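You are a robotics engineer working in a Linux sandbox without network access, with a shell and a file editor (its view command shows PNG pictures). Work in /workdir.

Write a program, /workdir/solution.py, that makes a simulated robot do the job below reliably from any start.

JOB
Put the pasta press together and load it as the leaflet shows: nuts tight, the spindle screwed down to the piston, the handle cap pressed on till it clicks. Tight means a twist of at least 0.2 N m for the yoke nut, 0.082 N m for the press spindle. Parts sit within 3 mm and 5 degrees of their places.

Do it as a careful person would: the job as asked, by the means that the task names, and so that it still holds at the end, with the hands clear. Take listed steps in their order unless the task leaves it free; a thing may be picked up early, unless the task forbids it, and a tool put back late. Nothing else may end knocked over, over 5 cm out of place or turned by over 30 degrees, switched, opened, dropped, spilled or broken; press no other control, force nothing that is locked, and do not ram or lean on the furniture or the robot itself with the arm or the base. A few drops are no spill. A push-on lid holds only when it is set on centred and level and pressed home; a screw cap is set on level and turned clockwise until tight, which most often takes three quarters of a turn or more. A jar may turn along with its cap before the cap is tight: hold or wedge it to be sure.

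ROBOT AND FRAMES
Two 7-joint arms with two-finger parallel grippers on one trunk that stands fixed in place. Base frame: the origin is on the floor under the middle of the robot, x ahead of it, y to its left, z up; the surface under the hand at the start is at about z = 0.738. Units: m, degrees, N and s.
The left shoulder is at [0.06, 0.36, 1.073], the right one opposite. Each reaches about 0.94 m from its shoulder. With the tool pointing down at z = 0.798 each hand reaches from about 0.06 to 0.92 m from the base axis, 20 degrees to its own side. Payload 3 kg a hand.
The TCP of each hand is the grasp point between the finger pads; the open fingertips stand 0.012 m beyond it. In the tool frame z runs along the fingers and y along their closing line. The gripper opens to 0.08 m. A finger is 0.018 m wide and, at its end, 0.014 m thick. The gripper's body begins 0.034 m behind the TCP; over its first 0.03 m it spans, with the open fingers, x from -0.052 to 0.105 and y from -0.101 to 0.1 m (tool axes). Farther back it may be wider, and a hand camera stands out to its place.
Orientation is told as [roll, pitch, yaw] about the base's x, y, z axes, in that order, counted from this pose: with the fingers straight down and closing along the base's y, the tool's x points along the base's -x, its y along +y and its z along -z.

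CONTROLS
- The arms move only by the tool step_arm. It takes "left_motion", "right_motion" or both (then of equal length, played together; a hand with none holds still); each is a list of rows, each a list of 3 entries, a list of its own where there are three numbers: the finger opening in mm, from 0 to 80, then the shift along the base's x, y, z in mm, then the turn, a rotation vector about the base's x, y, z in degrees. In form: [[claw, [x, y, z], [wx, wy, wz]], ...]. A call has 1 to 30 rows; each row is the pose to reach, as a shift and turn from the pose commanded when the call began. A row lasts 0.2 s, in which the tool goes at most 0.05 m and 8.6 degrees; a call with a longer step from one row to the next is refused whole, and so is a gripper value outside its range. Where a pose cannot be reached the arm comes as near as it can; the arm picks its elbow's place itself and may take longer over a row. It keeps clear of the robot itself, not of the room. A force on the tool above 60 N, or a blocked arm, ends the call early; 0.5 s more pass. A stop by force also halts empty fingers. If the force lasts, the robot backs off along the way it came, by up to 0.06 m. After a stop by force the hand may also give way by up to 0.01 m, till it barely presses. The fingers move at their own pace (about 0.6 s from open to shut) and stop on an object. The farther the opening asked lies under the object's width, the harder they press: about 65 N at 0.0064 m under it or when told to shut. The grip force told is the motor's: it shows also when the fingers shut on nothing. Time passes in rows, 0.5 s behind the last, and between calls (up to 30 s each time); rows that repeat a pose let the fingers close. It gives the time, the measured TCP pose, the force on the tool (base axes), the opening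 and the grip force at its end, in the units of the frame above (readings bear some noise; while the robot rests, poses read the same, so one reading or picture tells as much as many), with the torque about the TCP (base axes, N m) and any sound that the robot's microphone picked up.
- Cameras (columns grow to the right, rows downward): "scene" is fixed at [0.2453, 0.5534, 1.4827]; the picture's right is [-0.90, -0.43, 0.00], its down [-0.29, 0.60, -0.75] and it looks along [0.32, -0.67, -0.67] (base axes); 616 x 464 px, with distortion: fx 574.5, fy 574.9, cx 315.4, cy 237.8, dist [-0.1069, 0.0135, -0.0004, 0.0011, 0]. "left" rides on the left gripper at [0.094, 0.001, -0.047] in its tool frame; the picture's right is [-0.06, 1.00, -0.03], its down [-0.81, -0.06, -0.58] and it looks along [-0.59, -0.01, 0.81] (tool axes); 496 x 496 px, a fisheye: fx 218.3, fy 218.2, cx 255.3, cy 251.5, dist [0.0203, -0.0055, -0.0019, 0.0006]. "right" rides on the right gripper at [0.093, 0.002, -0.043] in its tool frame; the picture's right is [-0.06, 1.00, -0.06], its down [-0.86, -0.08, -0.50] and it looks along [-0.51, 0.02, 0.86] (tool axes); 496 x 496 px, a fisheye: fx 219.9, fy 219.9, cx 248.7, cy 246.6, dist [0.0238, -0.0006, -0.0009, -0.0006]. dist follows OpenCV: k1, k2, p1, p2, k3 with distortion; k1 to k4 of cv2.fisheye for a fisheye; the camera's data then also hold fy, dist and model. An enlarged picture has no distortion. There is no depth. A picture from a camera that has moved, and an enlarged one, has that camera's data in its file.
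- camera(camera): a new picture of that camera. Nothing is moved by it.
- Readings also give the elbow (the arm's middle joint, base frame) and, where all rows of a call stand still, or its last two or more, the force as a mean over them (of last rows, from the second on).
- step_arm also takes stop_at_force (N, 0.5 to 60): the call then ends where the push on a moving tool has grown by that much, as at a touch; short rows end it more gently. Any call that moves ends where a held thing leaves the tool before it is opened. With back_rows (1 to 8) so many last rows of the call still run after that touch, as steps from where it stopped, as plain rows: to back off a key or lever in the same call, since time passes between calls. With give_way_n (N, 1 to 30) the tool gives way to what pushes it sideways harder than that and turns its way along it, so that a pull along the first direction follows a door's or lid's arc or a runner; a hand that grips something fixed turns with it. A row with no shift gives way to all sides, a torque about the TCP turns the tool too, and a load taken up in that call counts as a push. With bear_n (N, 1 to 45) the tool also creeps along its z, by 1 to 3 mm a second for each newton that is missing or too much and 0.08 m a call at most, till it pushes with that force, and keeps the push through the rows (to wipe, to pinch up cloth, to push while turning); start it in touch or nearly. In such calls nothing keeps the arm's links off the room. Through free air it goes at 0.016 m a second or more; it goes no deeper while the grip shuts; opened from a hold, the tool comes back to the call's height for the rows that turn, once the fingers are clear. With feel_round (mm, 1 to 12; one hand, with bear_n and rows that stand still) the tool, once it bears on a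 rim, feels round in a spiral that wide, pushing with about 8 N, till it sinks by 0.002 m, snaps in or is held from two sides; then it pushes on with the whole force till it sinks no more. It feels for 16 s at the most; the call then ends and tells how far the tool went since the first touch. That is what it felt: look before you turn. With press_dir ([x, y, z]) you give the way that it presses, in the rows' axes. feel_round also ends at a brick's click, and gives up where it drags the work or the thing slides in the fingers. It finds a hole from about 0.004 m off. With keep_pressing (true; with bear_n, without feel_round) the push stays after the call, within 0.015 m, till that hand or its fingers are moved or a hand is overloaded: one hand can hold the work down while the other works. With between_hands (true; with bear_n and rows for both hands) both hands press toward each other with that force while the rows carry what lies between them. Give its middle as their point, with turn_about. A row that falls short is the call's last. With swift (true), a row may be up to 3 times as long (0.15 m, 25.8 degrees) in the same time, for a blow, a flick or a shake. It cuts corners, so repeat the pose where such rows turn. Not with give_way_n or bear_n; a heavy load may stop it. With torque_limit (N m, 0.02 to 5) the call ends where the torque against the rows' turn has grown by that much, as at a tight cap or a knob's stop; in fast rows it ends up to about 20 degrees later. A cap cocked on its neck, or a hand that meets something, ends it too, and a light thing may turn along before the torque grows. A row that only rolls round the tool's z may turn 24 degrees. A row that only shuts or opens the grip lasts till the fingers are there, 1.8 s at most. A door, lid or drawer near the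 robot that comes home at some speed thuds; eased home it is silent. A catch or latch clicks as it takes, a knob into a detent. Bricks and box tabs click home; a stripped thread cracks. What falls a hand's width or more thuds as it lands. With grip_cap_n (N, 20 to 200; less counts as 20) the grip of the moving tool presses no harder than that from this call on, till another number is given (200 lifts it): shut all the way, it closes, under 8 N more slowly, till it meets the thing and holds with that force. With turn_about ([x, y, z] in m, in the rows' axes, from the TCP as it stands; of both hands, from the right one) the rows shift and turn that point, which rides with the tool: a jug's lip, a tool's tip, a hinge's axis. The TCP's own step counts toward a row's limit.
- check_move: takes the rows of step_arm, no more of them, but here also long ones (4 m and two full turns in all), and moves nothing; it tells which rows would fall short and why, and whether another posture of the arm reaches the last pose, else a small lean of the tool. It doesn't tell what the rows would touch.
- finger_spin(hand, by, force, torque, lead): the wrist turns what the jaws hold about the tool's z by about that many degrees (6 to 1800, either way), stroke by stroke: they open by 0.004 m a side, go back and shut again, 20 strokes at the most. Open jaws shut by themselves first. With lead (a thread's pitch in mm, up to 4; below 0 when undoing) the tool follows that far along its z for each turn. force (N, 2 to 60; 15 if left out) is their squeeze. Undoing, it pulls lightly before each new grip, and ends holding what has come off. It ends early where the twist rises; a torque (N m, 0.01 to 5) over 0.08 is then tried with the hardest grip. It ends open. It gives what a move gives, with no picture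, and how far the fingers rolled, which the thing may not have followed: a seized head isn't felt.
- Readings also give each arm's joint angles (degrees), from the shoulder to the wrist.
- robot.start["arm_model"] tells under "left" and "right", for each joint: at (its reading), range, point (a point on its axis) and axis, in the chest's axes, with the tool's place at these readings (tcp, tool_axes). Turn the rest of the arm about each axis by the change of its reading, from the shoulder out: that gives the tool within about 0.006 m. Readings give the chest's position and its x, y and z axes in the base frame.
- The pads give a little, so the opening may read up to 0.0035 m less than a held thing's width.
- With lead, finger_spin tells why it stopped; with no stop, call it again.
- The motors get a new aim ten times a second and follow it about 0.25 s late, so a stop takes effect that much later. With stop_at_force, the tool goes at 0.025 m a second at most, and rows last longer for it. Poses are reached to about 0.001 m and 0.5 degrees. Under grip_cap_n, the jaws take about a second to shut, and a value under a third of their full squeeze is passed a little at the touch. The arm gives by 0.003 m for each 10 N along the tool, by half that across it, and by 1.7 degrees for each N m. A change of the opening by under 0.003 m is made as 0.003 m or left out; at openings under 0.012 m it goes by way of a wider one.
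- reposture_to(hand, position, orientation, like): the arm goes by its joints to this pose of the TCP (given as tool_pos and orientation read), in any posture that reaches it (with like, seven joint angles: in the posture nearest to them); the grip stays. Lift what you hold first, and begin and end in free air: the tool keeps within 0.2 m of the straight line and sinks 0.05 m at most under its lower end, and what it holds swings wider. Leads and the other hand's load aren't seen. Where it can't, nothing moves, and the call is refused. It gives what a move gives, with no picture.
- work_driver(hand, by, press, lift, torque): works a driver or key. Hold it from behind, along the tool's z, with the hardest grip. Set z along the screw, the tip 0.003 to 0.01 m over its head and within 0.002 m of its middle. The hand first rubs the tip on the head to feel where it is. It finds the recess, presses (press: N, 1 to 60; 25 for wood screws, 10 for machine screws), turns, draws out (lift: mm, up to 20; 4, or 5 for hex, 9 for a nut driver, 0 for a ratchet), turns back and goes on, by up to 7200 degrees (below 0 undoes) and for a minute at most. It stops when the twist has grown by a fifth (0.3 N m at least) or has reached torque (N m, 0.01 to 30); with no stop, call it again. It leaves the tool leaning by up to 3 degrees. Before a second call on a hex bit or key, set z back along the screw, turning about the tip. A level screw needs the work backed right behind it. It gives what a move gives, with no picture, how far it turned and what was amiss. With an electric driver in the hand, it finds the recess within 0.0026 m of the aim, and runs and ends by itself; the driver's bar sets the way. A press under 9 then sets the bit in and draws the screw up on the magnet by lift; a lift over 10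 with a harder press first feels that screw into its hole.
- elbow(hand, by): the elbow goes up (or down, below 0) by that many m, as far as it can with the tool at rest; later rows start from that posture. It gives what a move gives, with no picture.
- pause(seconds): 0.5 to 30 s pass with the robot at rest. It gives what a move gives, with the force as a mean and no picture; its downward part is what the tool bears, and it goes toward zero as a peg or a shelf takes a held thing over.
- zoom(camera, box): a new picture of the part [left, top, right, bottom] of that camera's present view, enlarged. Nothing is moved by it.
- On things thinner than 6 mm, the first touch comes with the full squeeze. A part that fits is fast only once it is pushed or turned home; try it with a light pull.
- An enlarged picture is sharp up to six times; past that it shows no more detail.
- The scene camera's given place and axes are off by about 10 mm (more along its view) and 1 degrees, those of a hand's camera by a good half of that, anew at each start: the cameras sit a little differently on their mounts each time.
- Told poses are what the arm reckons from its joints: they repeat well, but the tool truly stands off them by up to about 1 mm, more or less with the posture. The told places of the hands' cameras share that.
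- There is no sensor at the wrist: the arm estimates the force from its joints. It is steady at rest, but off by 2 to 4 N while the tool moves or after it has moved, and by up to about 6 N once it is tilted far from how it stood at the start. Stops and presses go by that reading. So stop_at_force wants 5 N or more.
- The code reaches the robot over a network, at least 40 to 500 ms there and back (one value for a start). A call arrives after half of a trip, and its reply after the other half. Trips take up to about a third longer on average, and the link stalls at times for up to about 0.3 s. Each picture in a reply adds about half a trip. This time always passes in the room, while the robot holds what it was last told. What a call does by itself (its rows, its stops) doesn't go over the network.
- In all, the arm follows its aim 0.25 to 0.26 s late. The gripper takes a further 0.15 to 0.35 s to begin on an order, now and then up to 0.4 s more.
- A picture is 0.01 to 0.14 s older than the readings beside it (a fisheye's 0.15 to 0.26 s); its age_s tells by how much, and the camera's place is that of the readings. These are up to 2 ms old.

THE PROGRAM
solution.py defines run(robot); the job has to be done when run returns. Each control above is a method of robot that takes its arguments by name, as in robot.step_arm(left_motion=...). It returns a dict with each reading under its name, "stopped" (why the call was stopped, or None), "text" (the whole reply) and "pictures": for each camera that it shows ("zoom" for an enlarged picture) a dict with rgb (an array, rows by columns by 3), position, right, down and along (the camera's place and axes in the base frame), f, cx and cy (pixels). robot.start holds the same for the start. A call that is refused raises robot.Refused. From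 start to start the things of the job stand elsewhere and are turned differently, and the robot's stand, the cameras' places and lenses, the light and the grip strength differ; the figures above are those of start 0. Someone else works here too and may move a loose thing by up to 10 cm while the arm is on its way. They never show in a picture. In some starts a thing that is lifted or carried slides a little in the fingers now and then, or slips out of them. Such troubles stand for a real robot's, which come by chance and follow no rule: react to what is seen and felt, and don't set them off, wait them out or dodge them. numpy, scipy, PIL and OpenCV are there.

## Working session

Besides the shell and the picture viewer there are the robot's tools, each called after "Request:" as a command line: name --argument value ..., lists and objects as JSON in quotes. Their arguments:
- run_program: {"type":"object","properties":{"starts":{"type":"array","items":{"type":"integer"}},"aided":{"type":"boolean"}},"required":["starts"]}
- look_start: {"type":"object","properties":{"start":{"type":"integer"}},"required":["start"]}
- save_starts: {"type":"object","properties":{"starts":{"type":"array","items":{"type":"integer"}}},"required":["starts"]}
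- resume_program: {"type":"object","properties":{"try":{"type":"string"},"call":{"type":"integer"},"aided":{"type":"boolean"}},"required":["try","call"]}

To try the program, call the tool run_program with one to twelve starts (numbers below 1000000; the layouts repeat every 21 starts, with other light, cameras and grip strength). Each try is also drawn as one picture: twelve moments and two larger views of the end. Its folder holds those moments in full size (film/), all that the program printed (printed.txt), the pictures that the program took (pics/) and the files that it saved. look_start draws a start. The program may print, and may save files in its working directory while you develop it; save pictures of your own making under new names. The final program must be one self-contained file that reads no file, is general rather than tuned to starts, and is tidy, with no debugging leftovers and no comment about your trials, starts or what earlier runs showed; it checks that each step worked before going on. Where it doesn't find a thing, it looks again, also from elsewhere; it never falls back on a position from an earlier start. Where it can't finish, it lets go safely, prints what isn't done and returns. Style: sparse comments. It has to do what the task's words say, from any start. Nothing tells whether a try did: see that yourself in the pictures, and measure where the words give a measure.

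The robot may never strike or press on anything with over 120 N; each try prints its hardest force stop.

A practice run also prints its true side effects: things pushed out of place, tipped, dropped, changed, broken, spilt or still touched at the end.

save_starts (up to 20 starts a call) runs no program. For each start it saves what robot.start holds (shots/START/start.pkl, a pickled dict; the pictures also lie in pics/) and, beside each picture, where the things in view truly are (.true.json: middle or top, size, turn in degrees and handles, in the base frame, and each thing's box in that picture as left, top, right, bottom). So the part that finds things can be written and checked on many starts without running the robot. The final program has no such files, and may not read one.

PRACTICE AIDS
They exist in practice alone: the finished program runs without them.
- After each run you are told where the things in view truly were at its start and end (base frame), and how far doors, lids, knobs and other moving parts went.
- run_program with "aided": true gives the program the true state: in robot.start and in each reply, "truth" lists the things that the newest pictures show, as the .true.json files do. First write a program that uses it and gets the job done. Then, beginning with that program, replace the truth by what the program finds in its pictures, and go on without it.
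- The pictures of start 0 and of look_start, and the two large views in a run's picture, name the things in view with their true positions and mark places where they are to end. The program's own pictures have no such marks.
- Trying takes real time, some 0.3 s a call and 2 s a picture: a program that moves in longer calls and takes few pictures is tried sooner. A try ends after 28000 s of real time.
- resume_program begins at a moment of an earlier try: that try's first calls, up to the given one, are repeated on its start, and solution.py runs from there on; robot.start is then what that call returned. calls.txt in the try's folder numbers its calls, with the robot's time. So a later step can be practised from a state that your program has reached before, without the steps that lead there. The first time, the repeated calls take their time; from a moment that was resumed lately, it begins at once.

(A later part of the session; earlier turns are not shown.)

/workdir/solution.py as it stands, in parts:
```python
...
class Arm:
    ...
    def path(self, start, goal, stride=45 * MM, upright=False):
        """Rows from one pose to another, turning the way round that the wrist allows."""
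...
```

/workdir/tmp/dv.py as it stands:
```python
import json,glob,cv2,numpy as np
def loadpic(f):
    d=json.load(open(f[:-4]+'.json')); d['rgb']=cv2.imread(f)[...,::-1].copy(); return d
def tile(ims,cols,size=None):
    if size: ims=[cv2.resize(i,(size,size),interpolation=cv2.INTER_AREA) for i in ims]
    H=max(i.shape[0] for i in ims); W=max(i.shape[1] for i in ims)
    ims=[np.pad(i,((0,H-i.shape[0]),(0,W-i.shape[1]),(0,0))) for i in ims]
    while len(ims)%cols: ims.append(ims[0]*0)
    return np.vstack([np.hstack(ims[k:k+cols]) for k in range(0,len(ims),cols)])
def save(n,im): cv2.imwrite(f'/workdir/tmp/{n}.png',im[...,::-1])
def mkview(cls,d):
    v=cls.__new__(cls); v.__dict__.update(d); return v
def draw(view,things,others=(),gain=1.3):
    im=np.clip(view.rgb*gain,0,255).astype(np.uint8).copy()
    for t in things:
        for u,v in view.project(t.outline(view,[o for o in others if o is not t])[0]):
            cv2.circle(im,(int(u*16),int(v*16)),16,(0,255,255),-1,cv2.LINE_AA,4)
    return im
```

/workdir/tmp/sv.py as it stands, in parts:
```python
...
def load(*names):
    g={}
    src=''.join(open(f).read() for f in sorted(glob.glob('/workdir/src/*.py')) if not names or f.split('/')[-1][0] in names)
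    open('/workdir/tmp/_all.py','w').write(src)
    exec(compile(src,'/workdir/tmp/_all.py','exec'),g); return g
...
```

Request:
run_program --starts '[129,130,131,132,133,134,135,136,137,138,139,144]'

```text
start 129: the program ran to its end; ended at 2006 s after 909 calls; force stops 0; side effects: none; picture: runs/067_start129/film.png
truly, at the start (base frame, m): bronze die middle [0.619, -0.183, 0.75], turned 23.0 degrees; press barrel middle [0.662, 0.218, 0.792], turned 67.0 degrees; roll of stiff dough middle [0.807, -0.024, 0.777], turned 76.0 degrees; press piston middle [0.422, 0.109, 0.761], turned -6.0 degrees; press pillar middle [0.726, -0.272, 0.82], turned -32.0 degrees; press pillar middle [0.707, -0.321, 0.82], turned -138.0 degrees; press yoke middle [0.785, 0.151, 0.755], turned 114.0 degrees; press handle middle [0.686, -0.037, 0.75], turned -24.0 degrees; yoke nut middle [0.761, -0.17, 0.75], turned 99.0 degrees; yoke nut middle [0.514, 0.05, 0.75], turned 83.0 degrees; press spindle middle [0.712, -0.366, 0.816], turned -167.0 degrees; handle cap middle [0.531, -0.114, 0.752], turned 140.0 degrees; sauce pot lid middle [0.633, 0.34, 0.756], turned -54.0 degrees; hard cheese cube middle [0.742, 0.313, 0.762], turned -98.0 degrees; hard cheese cube middle [0.75, 0.36, 0.762], turned -106.0 degrees; sauce pot middle [0.674, 0.468, 0.765], turned -132.0 degrees
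truly, at the end (base frame, m): bronze die middle [0.684, -0.02, 0.824], turned -86.0 degrees; press barrel middle [0.684, -0.02, 0.872], turned 73.0 degrees; roll of stiff dough middle [0.686, -0.02, 0.867], turned 26.0 degrees; press piston middle [0.684, -0.02, 0.921], turned -141.0 degrees; press pillar middle [0.674, -0.079, 0.888], turned -10.0 degrees; press pillar middle [0.695, 0.038, 0.888], turned -159.0 degrees; press yoke middle [0.684, -0.02, 0.967], turned 79.0 degrees; press handle middle [0.685, -0.02, 1.046], turned -125.0 degrees; yoke nut middle [0.695, 0.038, 0.98], turned 51.0 degrees; yoke nut middle [0.673, -0.079, 0.98], turned 95.0 degrees; press spindle middle [0.684, -0.02, 1.002], turned 147.0 degrees; handle cap middle [0.684, -0.02, 1.064], turned 159.0 degrees
The pasta press is put together and loaded.

start 130: the program ran to its end; ended at 1561 s after 642 calls; force stops 0; side effects: none; picture: runs/067_start130/film.png
truly, at the start (base frame, m): bronze die middle [0.556, -0.15, 0.745], turned 106.0 degrees; press barrel middle [0.639, -0.226, 0.785], turned 109.0 degrees; roll of stiff dough middle [0.667, 0.124, 0.771], turned -93.0 degrees; press piston middle [0.577, -0.085, 0.756], turned 50.0 degrees; press pillar middle [0.823, -0.199, 0.812], turned -21.0 degrees; press pillar middle [0.836, -0.284, 0.812], turned 76.0 degrees; press yoke middle [0.724, -0.351, 0.75], turned -108.0 degrees; press handle middle [0.818, 0.142, 0.745], turned 1.0 degrees; yoke nut middle [0.469, -0.336, 0.745], turned 102.0 degrees; yoke nut middle [0.878, -0.39, 0.745], turned -128.0 degrees; press spindle middle [0.801, -0.315, 0.808], turned -70.0 degrees; handle cap middle [0.615, 0.128, 0.747], turned 128.0 degrees
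truly, at the end (base frame, m): bronze die middle [0.729, -0.121, 0.816], turned 81.0 degrees; press barrel middle [0.729, -0.121, 0.862], turned 89.0 degrees; roll of stiff dough middle [0.73, -0.121, 0.857], turned -135.0 degrees; press piston middle [0.729, -0.121, 0.909], turned 65.0 degrees; press pillar middle [0.734, -0.064, 0.877], turned -83.0 degrees; press pillar middle [0.724, -0.178, 0.877], turned 82.0 degrees; press yoke middle [0.729, -0.12, 0.953], turned -95.0 degrees; press handle middle [0.729, -0.121, 1.028], turned -87.0 degrees; yoke nut middle [0.725, -0.178, 0.965], turned 109.0 degrees; yoke nut middle [0.734, -0.064, 0.965], turned -57.0 degrees; press spindle middle [0.729, -0.12, 0.986], turned -177.0 degrees; handle cap middle [0.729, -0.12, 1.046], turned 93.0 degrees
The pasta press is put together and loaded.

start 131: the program ran to its end; ended at 1937 s after 812 calls; force stops 0; side effects: none; picture: runs/067_start131/film.png
truly, at the start (base frame, m): bronze die middle [0.565, 0.15, 0.739], turned -96.0 degrees; press barrel middle [0.628, 0.238, 0.779], turned -11.0 degrees; roll of stiff dough middle [0.715, 0.262, 0.765], turned -151.0 degrees; press piston middle [0.852, 0.395, 0.749], turned 54.0 degrees; press pillar middle [0.748, -0.057, 0.806], turned -134.0 degrees; press pillar middle [0.761, -0.09, 0.806], turned -18.0 degrees; press yoke middle [0.783, 0.174, 0.743], turned -98.0 degrees; press handle middle [0.571, -0.027, 0.739], turned -130.0 degrees; yoke nut middle [0.841, 0.037, 0.739], turned 82.0 degrees; yoke nut middle [0.838, -0.171, 0.739], turned 42.0 degrees; press spindle middle [0.765, -0.141, 0.802], turned -44.0 degrees; handle cap middle [0.648, -0.245, 0.741], turned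 -119.0 degrees; sauce pot lid middle [0.554, 0.443, 0.745], turned -68.0 degrees; hard cheese cube middle [0.669, 0.419, 0.751], turned -92.0 degrees
truly, at the end (base frame, m): bronze die middle [0.703, 0.096, 0.81], turned -67.0 degrees; press barrel middle [0.703, 0.097, 0.856], turned -31.0 degrees; roll of stiff dough middle [0.702, 0.098, 0.852], turned -130.0 degrees; press piston middle [0.703, 0.096, 0.904], turned 59.0 degrees; press pillar middle [0.699, 0.154, 0.872], turned -105.0 degrees; press pillar middle [0.707, 0.038, 0.872], turned -40.0 degrees; press yoke middle [0.703, 0.096, 0.948], turned -85.0 degrees; press handle middle [0.703, 0.096, 1.025], turned 114.0 degrees; yoke nut middle [0.698, 0.154, 0.961], turned -46.0 degrees; yoke nut middle [0.708, 0.038, 0.961], turned 34.0 degrees; press spindle middle [0.703, 0.096, 0.982], turned -156.0 degrees; handle cap middle [0.703, 0.096, 1.042], turned -99.0 degrees
The pasta press is put together and loaded.

start 132: the program ran to its end; ended at 1671 s after 749 calls; force stops 0; side effects: none; picture: runs/067_start132/film.png
truly, at the start (base frame, m): bronze die middle [0.545, 0.331, 0.741], turned 157.0 degrees; press barrel middle [0.519, 0.224, 0.782], turned -1.0 degrees; roll of stiff dough middle [0.391, 0.381, 0.767], turned -79.0 degrees; press piston middle [0.657, 0.353, 0.751], turned -71.0 degrees; press pillar middle [0.679, -0.052, 0.81], turned 91.0 degrees; press pillar middle [0.666, -0.09, 0.81], turned 4.0 degrees; press yoke middle [0.536, -0.119, 0.746], turned -96.0 degrees; press handle middle [0.749, 0.337, 0.741], turned 77.0 degrees; yoke nut middle [0.532, 0.145, 0.741], turned 1.0 degrees; yoke nut middle [0.733, 0.095, 0.741], turned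 101.0 degrees; press spindle middle [0.678, -0.158, 0.805], turned -33.0 degrees; handle cap middle [0.685, 0.137, 0.743], turned -165.0 degrees; sauce pot lid middle [0.547, 0.49, 0.747], turned -130.0 degrees
truly, at the end (base frame, m): bronze die middle [0.637, 0.148, 0.814], turned 115.0 degrees; press barrel middle [0.638, 0.148, 0.861], turned -7.0 degrees; roll of stiff dough middle [0.639, 0.15, 0.856], turned -86.0 degrees; press piston middle [0.638, 0.148, 0.909], turned -77.0 degrees; press pillar middle [0.638, 0.207, 0.877], turned 140.0 degrees; press pillar middle [0.635, 0.089, 0.877], turned 39.0 degrees; press yoke middle [0.637, 0.147, 0.955], turned -91.0 degrees; press handle middle [0.637, 0.147, 1.033], turned -101.0 degrees; yoke nut middle [0.638, 0.207, 0.967], turned -6.0 degrees; yoke nut middle [0.635, 0.089, 0.967], turned 88.0 degrees; press spindle middle [0.637, 0.147, 0.989], turned 78.0 degrees; handle cap middle [0.637, 0.147, 1.051], turned 58.0 degrees; sauce pot middle [0.487, 0.594, 0.754], turned -75.0 degrees
The pasta press is put together and loaded.

start 133: the program ran to its end; ended at 2060 s after 969 calls; force stops 0; side effects: none; picture: runs/067_start133/film.png
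truly, at the start (base frame, m): bronze die middle [0.807, -0.349, 0.739], turned 169.0 degrees; press barrel middle [0.577, 0.144, 0.78], turned 1.0 degrees; roll of stiff dough middle [0.556, 0.295, 0.765], turned 64.0 degrees; press piston middle [0.616, 0.035, 0.75], turned 144.0 degrees; press pillar middle [0.762, -0.282, 0.808], turned 163.0 degrees; press pillar middle [0.72, -0.294, 0.808], turned -87.0 degrees; press yoke middle [0.579, -0.331, 0.744], turned -99.0 degrees; press handle middle [0.776, -0.04, 0.739], turned -119.0 degrees; yoke nut middle [0.604, -0.114, 0.739], turned 9.0 degrees; yoke nut middle [0.462, -0.143, 0.739], turned 149.0 degrees; press spindle middle [0.691, -0.352, 0.803], turned -74.0 degrees; handle cap middle [0.519, -0.089, 0.741], turned -32.0 degrees; sauce pot lid middle [0.664, 0.278, 0.745], turned -108.0 degrees; hard cheese cube middle [0.768, 0.242, 0.75], turned -87.0 degrees; peg board middle [0.73, -0.308, 0.752], turned -131.0 degrees
truly, at the end (base frame, m): bronze die middle [0.7, -0.068, 0.812], turned 67.0 degrees; press barrel middle [0.699, -0.067, 0.859], turned -50.0 degrees; roll of stiff dough middle [0.7, -0.067, 0.854], turned 58.0 degrees; press piston middle [0.7, -0.068, 0.907], turned 152.0 degrees; press pillar middle [0.712, -0.01, 0.874], turned 156.0 degrees; press pillar middle [0.688, -0.125, 0.874], turned -45.0 degrees; press yoke middle [0.7, -0.067, 0.952], turned -102.0 degrees; press handle middle [0.7, -0.068, 1.029], turned -103.0 degrees; yoke nut middle [0.712, -0.01, 0.964], turned 38.0 degrees; yoke nut middle [0.688, -0.125, 0.964], turned -117.0 degrees; press spindle middle [0.7, -0.067, 0.986], turned -13.0 degrees; handle cap middle [0.7, -0.067, 1.047], turned -3.0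 degrees
The pasta press is put together and loaded.

start 134: the program ran to its end; ended at 2064 s after 791 calls; force stops 0; side effects: none; picture: runs/067_start134/film.png
truly, at the start (base frame, m): bronze die middle [0.599, -0.197, 0.748], turned -176.0 degrees; press barrel middle [0.701, 0.077, 0.787], turned -56.0 degrees; roll of stiff dough middle [0.541, 0.049, 0.773], turned 6.0 degrees; press piston middle [0.793, 0.007, 0.758], turned -126.0 degrees; press pillar middle [0.814, -0.235, 0.814], turned -120.0 degrees; press pillar middle [0.777, -0.295, 0.814], turned 60.0 degrees; press yoke middle [0.819, 0.254, 0.752], turned -53.0 degrees; press handle middle [0.826, -0.152, 0.748], turned -29.0 degrees; yoke nut middle [0.634, -0.277, 0.748], turned -16.0 degrees; yoke nut middle [0.619, -0.045, 0.748], turned -53.0 degrees; press spindle middle [0.778, -0.36, 0.809], turned 11.0 degrees; handle cap middle [0.597, -0.365, 0.749], turned 139.0 degrees; hard cheese cube middle [0.597, 0.205, 0.761], turned -121.0 degrees; sauce pot lid middle [0.504, 0.243, 0.754], turned -95.0 degrees; hard cheese cube middle [0.625, 0.249, 0.761], turned -129.0 degrees; sauce pot middle [0.528, 0.322, 0.76], turned -79.0 degrees
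truly, at the end (base frame, m): bronze die middle [0.728, -0.112, 0.818], turned 148.0 degrees; press barrel middle [0.728, -0.112, 0.863], turned -51.0 degrees; roll of stiff dough middle [0.727, -0.112, 0.858], turned 26.0 degrees; press piston middle [0.728, -0.112, 0.909], turned -132.0 degrees; press pillar middle [0.719, -0.055, 0.878], turned -150.0 degrees; press pillar middle [0.738, -0.168, 0.878], turned 60.0 degrees; press yoke middle [0.729, -0.111, 0.953], turned -80.0 degrees; press handle middle [0.728, -0.111, 1.028], turned -44.0 degrees; yoke nut middle [0.719, -0.055, 0.965], turned 63.0 degrees; yoke nut middle [0.738, -0.167, 0.965], turned 171.0 degrees; press spindle middle [0.729, -0.111, 0.986], turned -133.0 degrees; handle cap middle [0.729, -0.111, 1.045], turned -176.0 degrees
The pasta press is put together and loaded.

start 135: the program ran to its end; ended at 1482 s after 605 calls; force stops 0; side effects: none; picture: runs/067_start135/film.png
truly, at the start (base frame, m): bronze die middle [0.668, 0.237, 0.743], turned -71.0 degrees; press barrel middle [0.726, 0.135, 0.785], turned 119.0 degrees; roll of stiff dough middle [0.726, 0.019, 0.77], turned 125.0 degrees; press piston middle [0.723, 0.259, 0.754], turned 117.0 degrees; press pillar middle [0.756, -0.071, 0.813], turned 55.0 degrees; press pillar middle [0.775, -0.139, 0.813], turned 162.0 degrees; press yoke middle [0.742, 0.39, 0.748], turned 83.0 degrees; press handle middle [0.558, 0.039, 0.743], turned -90.0 degrees; yoke nut middle [0.452, 0.271, 0.743], turned 77.0 degrees; yoke nut middle [0.688, -0.135, 0.743], turned -114.0 degrees; press spindle middle [0.798, -0.169, 0.808], turned -150.0 degrees; handle cap middle [0.467, -0.096, 0.745], turned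 -168.0 degrees; peg board middle [0.779, -0.112, 0.756], turned -72.0 degrees
truly, at the end (base frame, m): bronze die middle [0.647, 0.099, 0.817], turned 7.0 degrees; press barrel middle [0.647, 0.099, 0.865], turned -137.0 degrees; roll of stiff dough middle [0.648, 0.1, 0.86], turned 81.0 degrees; press piston middle [0.647, 0.099, 0.914], turned 16.0 degrees; press pillar middle [0.652, 0.039, 0.881], turned 62.0 degrees; press pillar middle [0.643, 0.159, 0.881], turned -108.0 degrees; press yoke middle [0.648, 0.099, 0.96], turned 94.0 degrees; press handle middle [0.648, 0.099, 1.039], turned -76.0 degrees; yoke nut middle [0.643, 0.159, 0.973], turned -78.0 degrees; yoke nut middle [0.652, 0.039, 0.973], turned -170.0 degrees; press spindle middle [0.648, 0.099, 0.995], turned 14.0 degrees; handle cap middle [0.648, 0.099, 1.057], turned -143.0 degrees; sauce pot middle [0.454, 0.523, 0.754], turned -127.0 degrees
The pasta press is put together and loaded.

start 136: the program ran to its end; ended at 1810 s after 770 calls; force stops 0; side effects: none; picture: runs/067_start136/film.png
truly, at the start (base frame, m): bronze die middle [0.57, 0.17, 0.751], turned -105.0 degrees; press barrel middle [0.485, 0.045, 0.79], turned -133.0 degrees; roll of stiff dough middle [0.69, 0.122, 0.776], turned -60.0 degrees; press piston middle [0.674, 0.215, 0.761], turned -59.0 degrees; press pillar middle [0.696, -0.25, 0.817], turned -47.0 degrees; press pillar middle [0.736, -0.32, 0.817], turned -103.0 degrees; press yoke middle [0.804, 0.167, 0.755], turned -105.0 degrees; press handle middle [0.742, -0.084, 0.751], turned -104.0 degrees; yoke nut middle [0.782, -0.41, 0.751], turned -146.0 degrees; yoke nut middle [0.619, -0.094, 0.751], turned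 1.0 degrees; press spindle middle [0.719, -0.375, 0.813], turned -168.0 degrees; handle cap middle [0.529, -0.207, 0.753], turned -72.0 degrees; pasta press leaflet middle [0.933, -0.145, 0.872], turned -99.0 degrees; peg board middle [0.728, -0.309, 0.763], turned -78.0 degrees; sauce pot middle [0.605, 0.414, 0.763], turned -52.0 degrees; sauce pot lid middle [0.622, 0.315, 0.757], turned -53.0 degrees
truly, at the end (base frame, m): bronze die middle [0.681, -0.065, 0.821], turned 75.0 degrees; press barrel middle [0.681, -0.065, 0.866], turned -113.0 degrees; roll of stiff dough middle [0.682, -0.067, 0.861], turned -48.0 degrees; press piston middle [0.681, -0.066, 0.911], turned -85.0 degrees; press pillar middle [0.671, -0.121, 0.881], turned 43.0 degrees; press pillar middle [0.691, -0.009, 0.881], turned -73.0 degrees; press yoke middle [0.68, -0.064, 0.956], turned -100.0 degrees; press handle middle [0.68, -0.064, 1.031], turned 82.0 degrees; yoke nut middle [0.671, -0.121, 0.969], turned -127.0 degrees; yoke nut middle [0.69, -0.009, 0.969], turned 11.0 degrees; press spindle middle [0.68, -0.064, 0.989], turned -98.0 degrees; handle cap middle [0.68, -0.064, 1.049], turned -67.0 degrees
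The pasta press is put together and loaded.

start 137: the program ran to its end; ended at 1632 s after 655 calls; force stops 0; side effects: none; picture: runs/067_start137/film.png
truly, at the start (base frame, m): bronze die middle [0.786, 0.241, 0.742], turned -76.0 degrees; press barrel middle [0.802, 0.521, 0.782], turned 15.0 degrees; roll of stiff dough middle [0.621, 0.425, 0.768], turned -125.0 degrees; press piston middle [0.726, 0.442, 0.752], turned -28.0 degrees; press pillar middle [0.827, 0.115, 0.809], turned 138.0 degrees; press pillar middle [0.784, 0.071, 0.809], turned -33.0 degrees; press yoke middle [0.598, 0.15, 0.746], turned -84.0 degrees; press handle middle [0.48, 0.446, 0.742], turned 152.0 degrees; yoke nut middle [0.628, 0.272, 0.742], turned 58.0 degrees; yoke nut middle [0.565, 0.316, 0.742], turned 90.0 degrees; press spindle middle [0.749, 0.032, 0.805], turned 103.0 degrees; handle cap middle [0.473, 0.118, 0.743], turned 64.0 degrees; sauce pot lid middle [0.618, 0.662, 0.748], turned -135.0 degrees
truly, at the end (base frame, m): press barrel middle [0.704, 0.301, 0.859], turned 3.0 degrees; roll of stiff dough middle [0.704, 0.299, 0.854], turned -153.0 degrees; press piston middle [0.705, 0.301, 0.906], turned 55.0 degrees; press pillar middle [0.701, 0.358, 0.874], turned 107.0 degrees; press pillar middle [0.707, 0.243, 0.874], turned 10.0 degrees; press yoke middle [0.704, 0.301, 0.951], turned -87.0 degrees; press handle middle [0.704, 0.301, 1.027], turned 51.0 degrees; yoke nut middle [0.701, 0.359, 0.963], turned -108.0 degrees; yoke nut middle [0.707, 0.243, 0.963], turned 7.0 degrees; press spindle middle [0.704, 0.301, 0.984], turned 51.0 degrees; handle cap middle [0.704, 0.301, 1.044], turned 62.0 degrees
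The pasta press is put together and loaded.

start 138: the program ran to its end; ended at 1722 s after 678 calls; force stops 0; side effects: none; picture: runs/067_start138/film.png
truly, at the start (base frame, m): bronze die middle [0.539, -0.097, 0.745], turned -106.0 degrees; press barrel middle [0.821, 0.301, 0.784], turned 100.0 degrees; roll of stiff dough middle [0.632, 0.141, 0.77], turned -98.0 degrees; press piston middle [0.597, 0.372, 0.755], turned 117.0 degrees; press pillar middle [0.887, 0.068, 0.811], turned 36.0 degrees; press pillar middle [0.87, 0.008, 0.811], turned 36.0 degrees; press yoke middle [0.595, 0.003, 0.75], turned -104.0 degrees; press handle middle [0.798, 0.517, 0.745], turned -3.0 degrees; yoke nut middle [0.478, 0.326, 0.745], turned 121.0 degrees; yoke nut middle [0.596, 0.234, 0.745], turned -56.0 degrees; press spindle middle [0.878, -0.045, 0.806], turned 90.0 degrees; handle cap middle [0.67, 0.203, 0.747], turned -167.0 degrees
truly, at the end (base frame, m): bronze die middle [0.734, 0.199, 0.815], turned -9.0 degrees; press barrel middle [0.734, 0.198, 0.86], turned 73.0 degrees; roll of stiff dough middle [0.735, 0.2, 0.855], turned -160.0 degrees; press piston middle [0.734, 0.198, 0.906], turned 130.0 degrees; press pillar middle [0.721, 0.254, 0.875], turned 121.0 degrees; press pillar middle [0.746, 0.144, 0.875], turned 124.0 degrees; press yoke middle [0.734, 0.199, 0.949], turned -77.0 degrees; press handle middle [0.734, 0.199, 1.023], turned -39.0 degrees; yoke nut middle [0.721, 0.254, 0.961], turned 96.0 degrees; yoke nut middle [0.746, 0.144, 0.961], turned -101.0 degrees; press spindle middle [0.734, 0.199, 0.982], turned 51.0 degrees; handle cap middle [0.734, 0.199, 1.041], turned 144.0 degrees
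The pasta press is put together and loaded.

start 139: the program ran to its end; ended at 2575 s after 1313 calls; force stops 0; side effects: none; picture: runs/067_start139/film.png
truly, at the start (base frame, m): bronze die middle [0.687, 0.236, 0.754], turned -37.0 degrees; press barrel middle [0.851, 0.462, 0.794], turned 26.0 degrees; roll of stiff dough middle [0.846, 0.273, 0.78], turned 102.0 degrees; press piston middle [0.764, 0.026, 0.765], turned 47.0 degrees; press pillar middle [0.812, -0.029, 0.82], turned 80.0 degrees; press pillar middle [0.811, -0.115, 0.82], turned -138.0 degrees; press yoke middle [0.635, 0.354, 0.759], turned -135.0 degrees; press handle middle [0.555, -0.051, 0.754], turned -67.0 degrees; yoke nut middle [0.633, 0.155, 0.754], turned 39.0 degrees; yoke nut middle [0.829, 0.16, 0.754], turned 152.0 degrees; press spindle middle [0.823, -0.153, 0.816], turned 177.0 degrees; handle cap middle [0.557, 0.232, 0.756], turned 116.0 degrees; peg board middle [0.815, -0.097, 0.766], turned -82.0 degrees; sauce pot lid middle [0.681, 0.576, 0.761], turned -65.0 degrees
truly, at the end (base frame, m): bronze die middle [0.75, 0.183, 0.824], turned -169.0 degrees; press barrel middle [0.75, 0.184, 0.869], turned -56.0 degrees; roll of stiff dough middle [0.749, 0.185, 0.865], turned 100.0 degrees; press piston middle [0.749, 0.183, 0.916], turned 21.0 degrees; press pillar middle [0.762, 0.239, 0.885], turned 72.0 degrees; press pillar middle [0.738, 0.128, 0.885], turned -146.0 degrees; press yoke middle [0.75, 0.184, 0.959], turned -102.0 degrees; press handle middle [0.75, 0.184, 1.034], turned -100.0 degrees; yoke nut middle [0.762, 0.239, 0.971], turned 78.0 degrees; yoke nut middle [0.738, 0.128, 0.971], turned 77.0 degrees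; press spindle middle [0.75, 0.184, 0.992], turned -11.0 degrees; handle cap middle [0.75, 0.184, 1.051], turned 119.0 degrees
The pasta press is put together and loaded.

start 144: the program ran to its end; ended at 1658 s after 750 calls; force stops 0; side effects: none; picture: runs/067_start144/film.png
truly, at the start (base frame, m): bronze die middle [0.66, -0.153, 0.755], turned 122.0 degrees; press barrel middle [0.57, 0.363, 0.795], turned 71.0 degrees; roll of stiff dough middle [0.835, 0.166, 0.781], turned 159.0 degrees; press piston middle [0.687, 0.117, 0.766], turned -158.0 degrees; press pillar middle [0.833, -0.011, 0.822], turned -148.0 degrees; press pillar middle [0.841, -0.071, 0.822], turned -152.0 degrees; press yoke middle [0.562, 0.046, 0.76], turned -69.0 degrees; press handle middle [0.81, 0.339, 0.755], turned -79.0 degrees; yoke nut middle [0.614, 0.264, 0.755], turned 62.0 degrees; yoke nut middle [0.673, -0.008, 0.755], turned 41.0 degrees; press spindle middle [0.869, -0.112, 0.817], turned -92.0 degrees; handle cap middle [0.75, -0.204, 0.757], turned 146.0 degrees; sauce pot lid middle [0.636, 0.418, 0.762], turned -71.0 degrees; sauce pot middle [0.586, 0.53, 0.767], turned -88.0 degrees; hard cheese cube middle [0.75, 0.478, 0.768], turned -62.0 degrees
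truly, at the end (base frame, m): bronze die middle [0.781, 0.145, 0.825], turned -136.0 degrees; press barrel middle [0.781, 0.146, 0.871], turned 80.0 degrees; roll of stiff dough middle [0.781, 0.147, 0.865], turned -132.0 degrees; press piston middle [0.781, 0.146, 0.916], turned 112.0 degrees; press pillar middle [0.767, 0.2, 0.886], turned -153.0 degrees; press pillar middle [0.794, 0.09, 0.886], turned -4.0 degrees; press yoke middle [0.781, 0.146, 0.961], turned -76.0 degrees; press handle middle [0.781, 0.146, 1.036], turned -52.0 degrees; yoke nut middle [0.794, 0.09, 0.974], turned -44.0 degrees; yoke nut middle [0.767, 0.201, 0.974], turned -106.0 degrees; press spindle middle [0.781, 0.146, 0.994], turned -54.0 degrees; handle cap middle [0.781, 0.146, 1.054], turned -96.0 degrees
The pasta press is put together and loaded.
```

```bash
cd /workdir && md5sum solution.py runs/067_start144/solution.py; cat runs/067_start*/calls.txt | awk '{$1=$2=$3=""; print}' | sort | uniq -c | sort -rn | head; cat tmp/show.py | head -20; python - <<'EOF'
import json,glob,os
import numpy as np
# wide pictures after the survey mark searches for a part that went astray
for d in sorted(glob.glob('/workdir/runs/067_*')):
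    out=[]
    for f in sorted(glob.glob(d+'/pics/*_zoom.json'),key=lambda f:int(os.path.basename(f).split('_')[0])):
        j=json.load(open(f)); n=int(os.path.basename(f).split('_')[0])
        out.append((n,j['f']))
    f0=max(f for n,f in out[:22])
    print(d[-3:],[n for n,f in out[22:] if f<1.15*f0])
EOF
```

```text
376e90df4df64bedf131ce12390ac4b3  solution.py
376e90df4df64bedf131ce12390ac4b3  runs/067_start144/solution.py
   5428    step_arm
   1745    pause
   1708    zoom
    606    reposture_to
    156    finger_spin
"""show.py RUN call [call...] -> tmp/a.png (zoom pictures by call number)"""
import sys,re,glob,cv2,numpy as np
sys.path.insert(0,'/workdir/tmp')
from dv import *
def rundir(run): return glob.glob(f'/workdir/runs/{run}' if '_' in run else f'/workdir/runs/{run}_*')[0]
def zooms(run):
    d=rundir(run)
    calls=[int(x) for x in re.findall(r'#(\d+) zoom',open(d+'/log.txt').read())]
    return dict(zip(calls[::-1],sorted(glob.glob(d+'/pics/*_zoom.png'),key=lambda f:-int(f.split('/')[-1].split('_')[0]))))
if __name__=='__main__':
    ims=[]
    for a in sys.argv[1:]:
        if a[0]=='0' or '_' in a: Z=zooms(a); continue
        im=np.clip(loadpic(Z[int(a)])['rgb']*1.4,0,255).astype(np.uint8); cv2.putText(im,a,(5,25),0,0.8,(0,255,0),2); ims.append(im)
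    n=len(ims); T=tile(ims,min(n,4 if n>6 or n==4 else 3)); k=min(1,1500/T.shape[1])
    save('a',cv2.resize(T,None,fx=k,fy=k,interpolation=cv2.INTER_AREA))
129 [165, 177, 182, 188, 193, 406, 436, 441, 447, 454, 686, 699, 864, 868, 873, 877, 881, 897, 913, 925]
130 [175, 210, 355, 368, 374, 380, 386, 419, 432, 577, 584, 589, 593, 597, 602, 617, 635, 645, 657]
131 [156, 171, 174, 180, 189, 192, 198, 208, 211, 215, 231, 353, 526, 535, 789, 794, 798, 802, 814, 826]
132 [338, 473, 480, 575, 709, 713, 717, 722, 726, 742]
133 [196, 209, 215, 227, 232, 250, 286, 314, 333, 368, 552, 566, 571, 591, 597, 603, 609, 656, 661, 666, 671, 705, 892, 896, 900, 905, 916, 928, 934, 940, 946, 979]
134 [203, 208, 323, 550, 564, 576, 589, 742, 746, 750, 755, 771, 787, 799]
135 [196, 565, 569, 574, 578, 589, 603, 614]
136 [200, 218, 303, 319, 333, 368, 543, 554, 722, 726, 730, 735, 775]
137 [291, 466, 627, 632, 636, 640, 646, 658]
138 [185, 274, 305, 495, 605, 624, 655, 659, 663, 668, 672, 683]
139 [155, 168, 169, 176, 370, 402, 403, 435, 462, 468, 616, 629, 630, 642, 668, 674, 680, 736, 749, 755, 762, 768, 773, 779, 786, 792, 798, 803, 808, 813, 818, 858, 864, 871, 877, 1002, 1009, 1015, 1021, 1298, 1303, 1307, 1311, 1323, 1336, 1337, 1346]
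144 [207, 351, 352, 527, 669, 707, 711, 716, 720, 725, 737]
```

```bash
cd /workdir && ls runs/067_start137/film; python - <<'EOF'
import glob,os
from PIL import Image
fs=sorted(glob.glob('/workdir/runs/067_start137/pics/*_zoom.png'),key=lambda f:int(os.path.basename(f).split('_')[0]))[22:70]
W=Image.new('RGB',(8*160,6*160))
for k,f in enumerate(fs): W.paste(Image.open(f).resize((160,160)),(k%8*160,k//8*160))
W.save('tmp/a.png')
EOF
```

```text
00_0s.png
01_36s.png
02_88s.png
03_127s.png
04_230s.png
05_324s.png
06_508s.png
07_699s.png
08_911s.png
09_1076s.png
10_1429s.png
11_1632s.png
```

View /workdir/tmp/a.png

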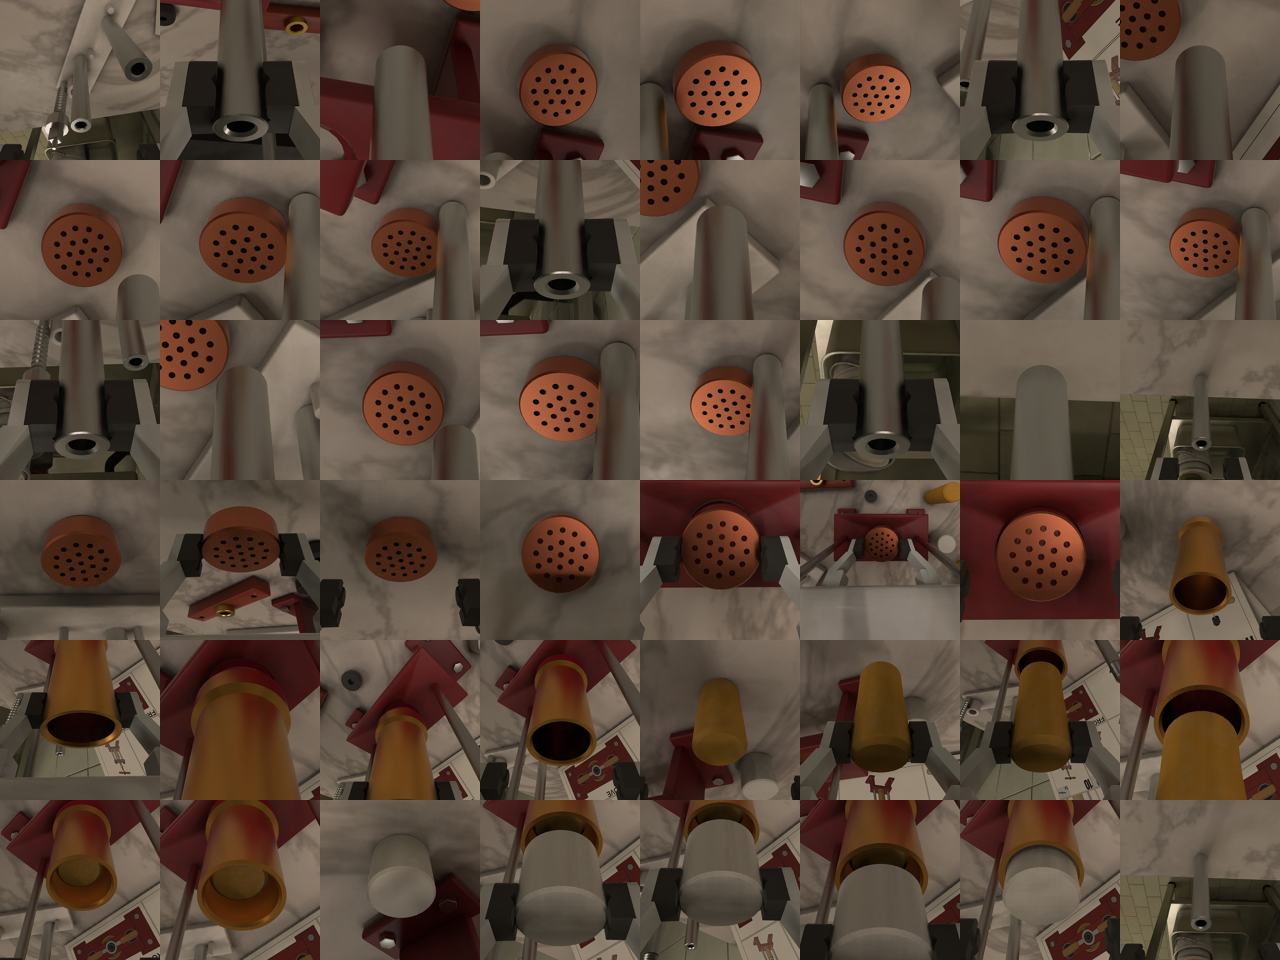

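```bash
cd /workdir && python - <<'EOF'
import glob,os
from PIL import Image, ImageDraw
rows=[(129,177),(129,436),(130,368),(133,591),(133,656),(133,928),(139,668),(139,858),(139,1002)]
S=128
W=Image.new('RGB',(11*S,len(rows)*S))
for r,(s,c) in enumerate(rows):
    num=lambda f:int(os.path.basename(f).split('_')[0])
    fs=sorted(glob.glob(f'/workdir/runs/067_start{s}/pics/*_zoom.png'),key=num)
    i=[num(f) for f in fs].index(c)
    for k,o in enumerate((-4,-3,-2,-1,0,4,5,7,8,9,10)):
        if i+o<len(fs):
            im=Image.open(fs[i+o]).convert('RGB').resize((S,S)).point(lambda v:min(255,int(v*1.4))); ImageDraw.Draw(im).text((2,2),f'{s}:{num(fs[i+o])}',fill=(0,255,0)); W.paste(im,(k*S,r*S))
W.save('tmp/a.png')
EOF
```

```text
(no output)
```

View /workdir/tmp/a.png

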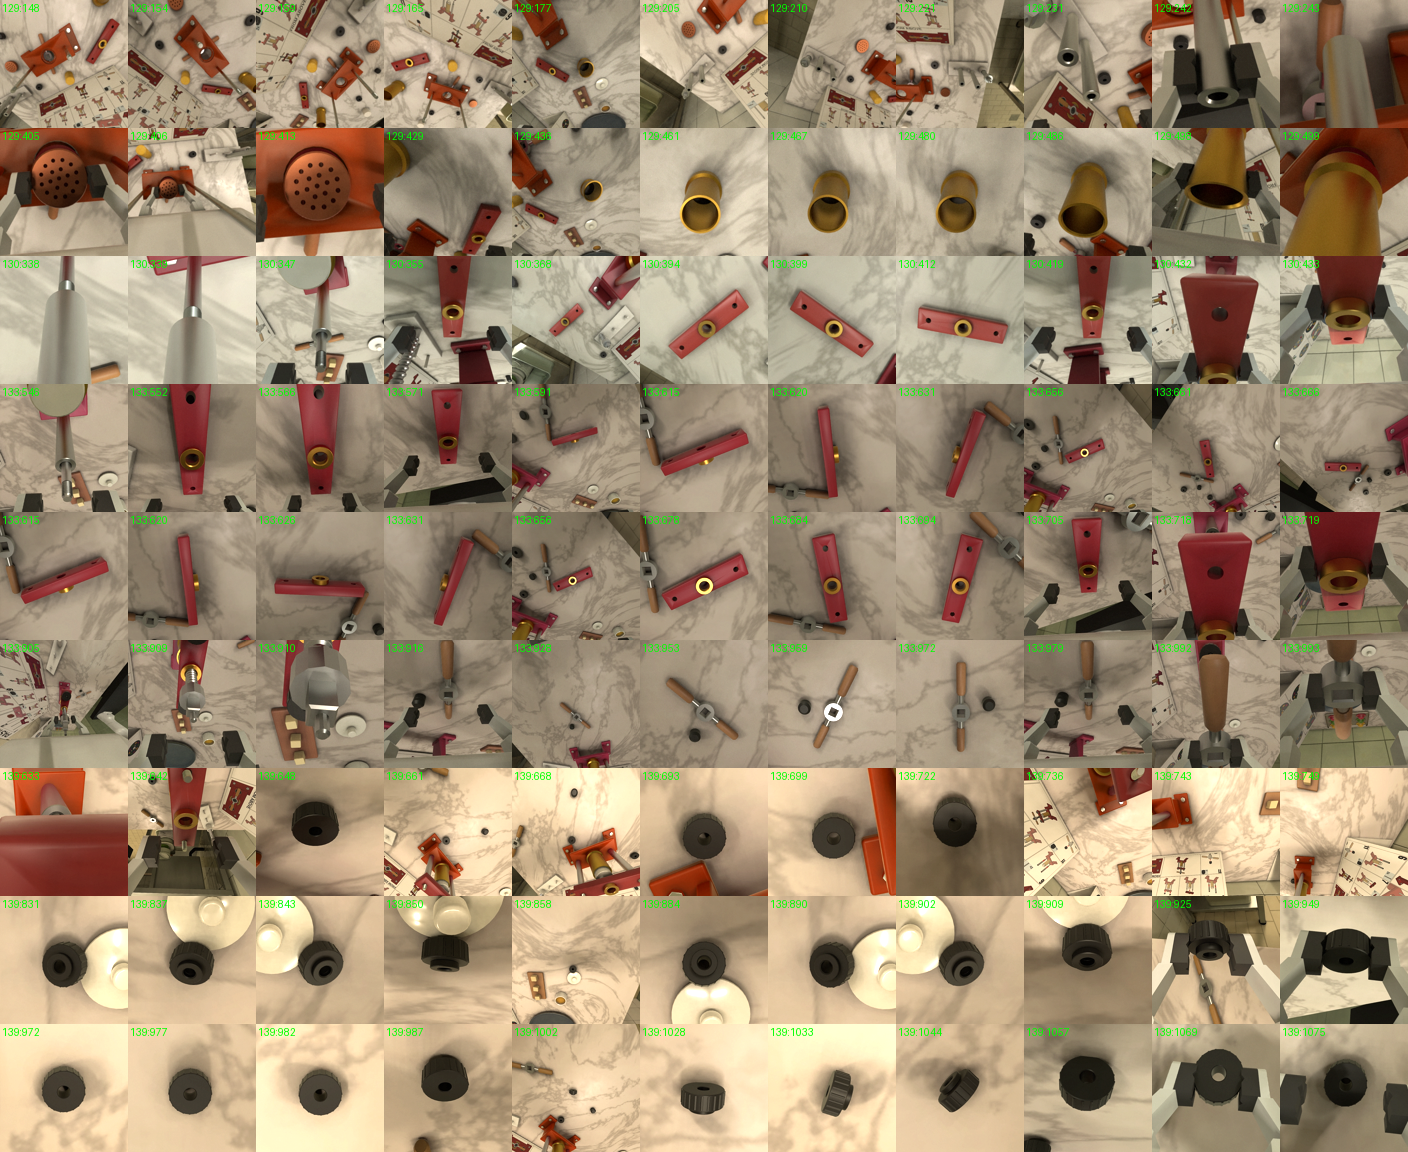

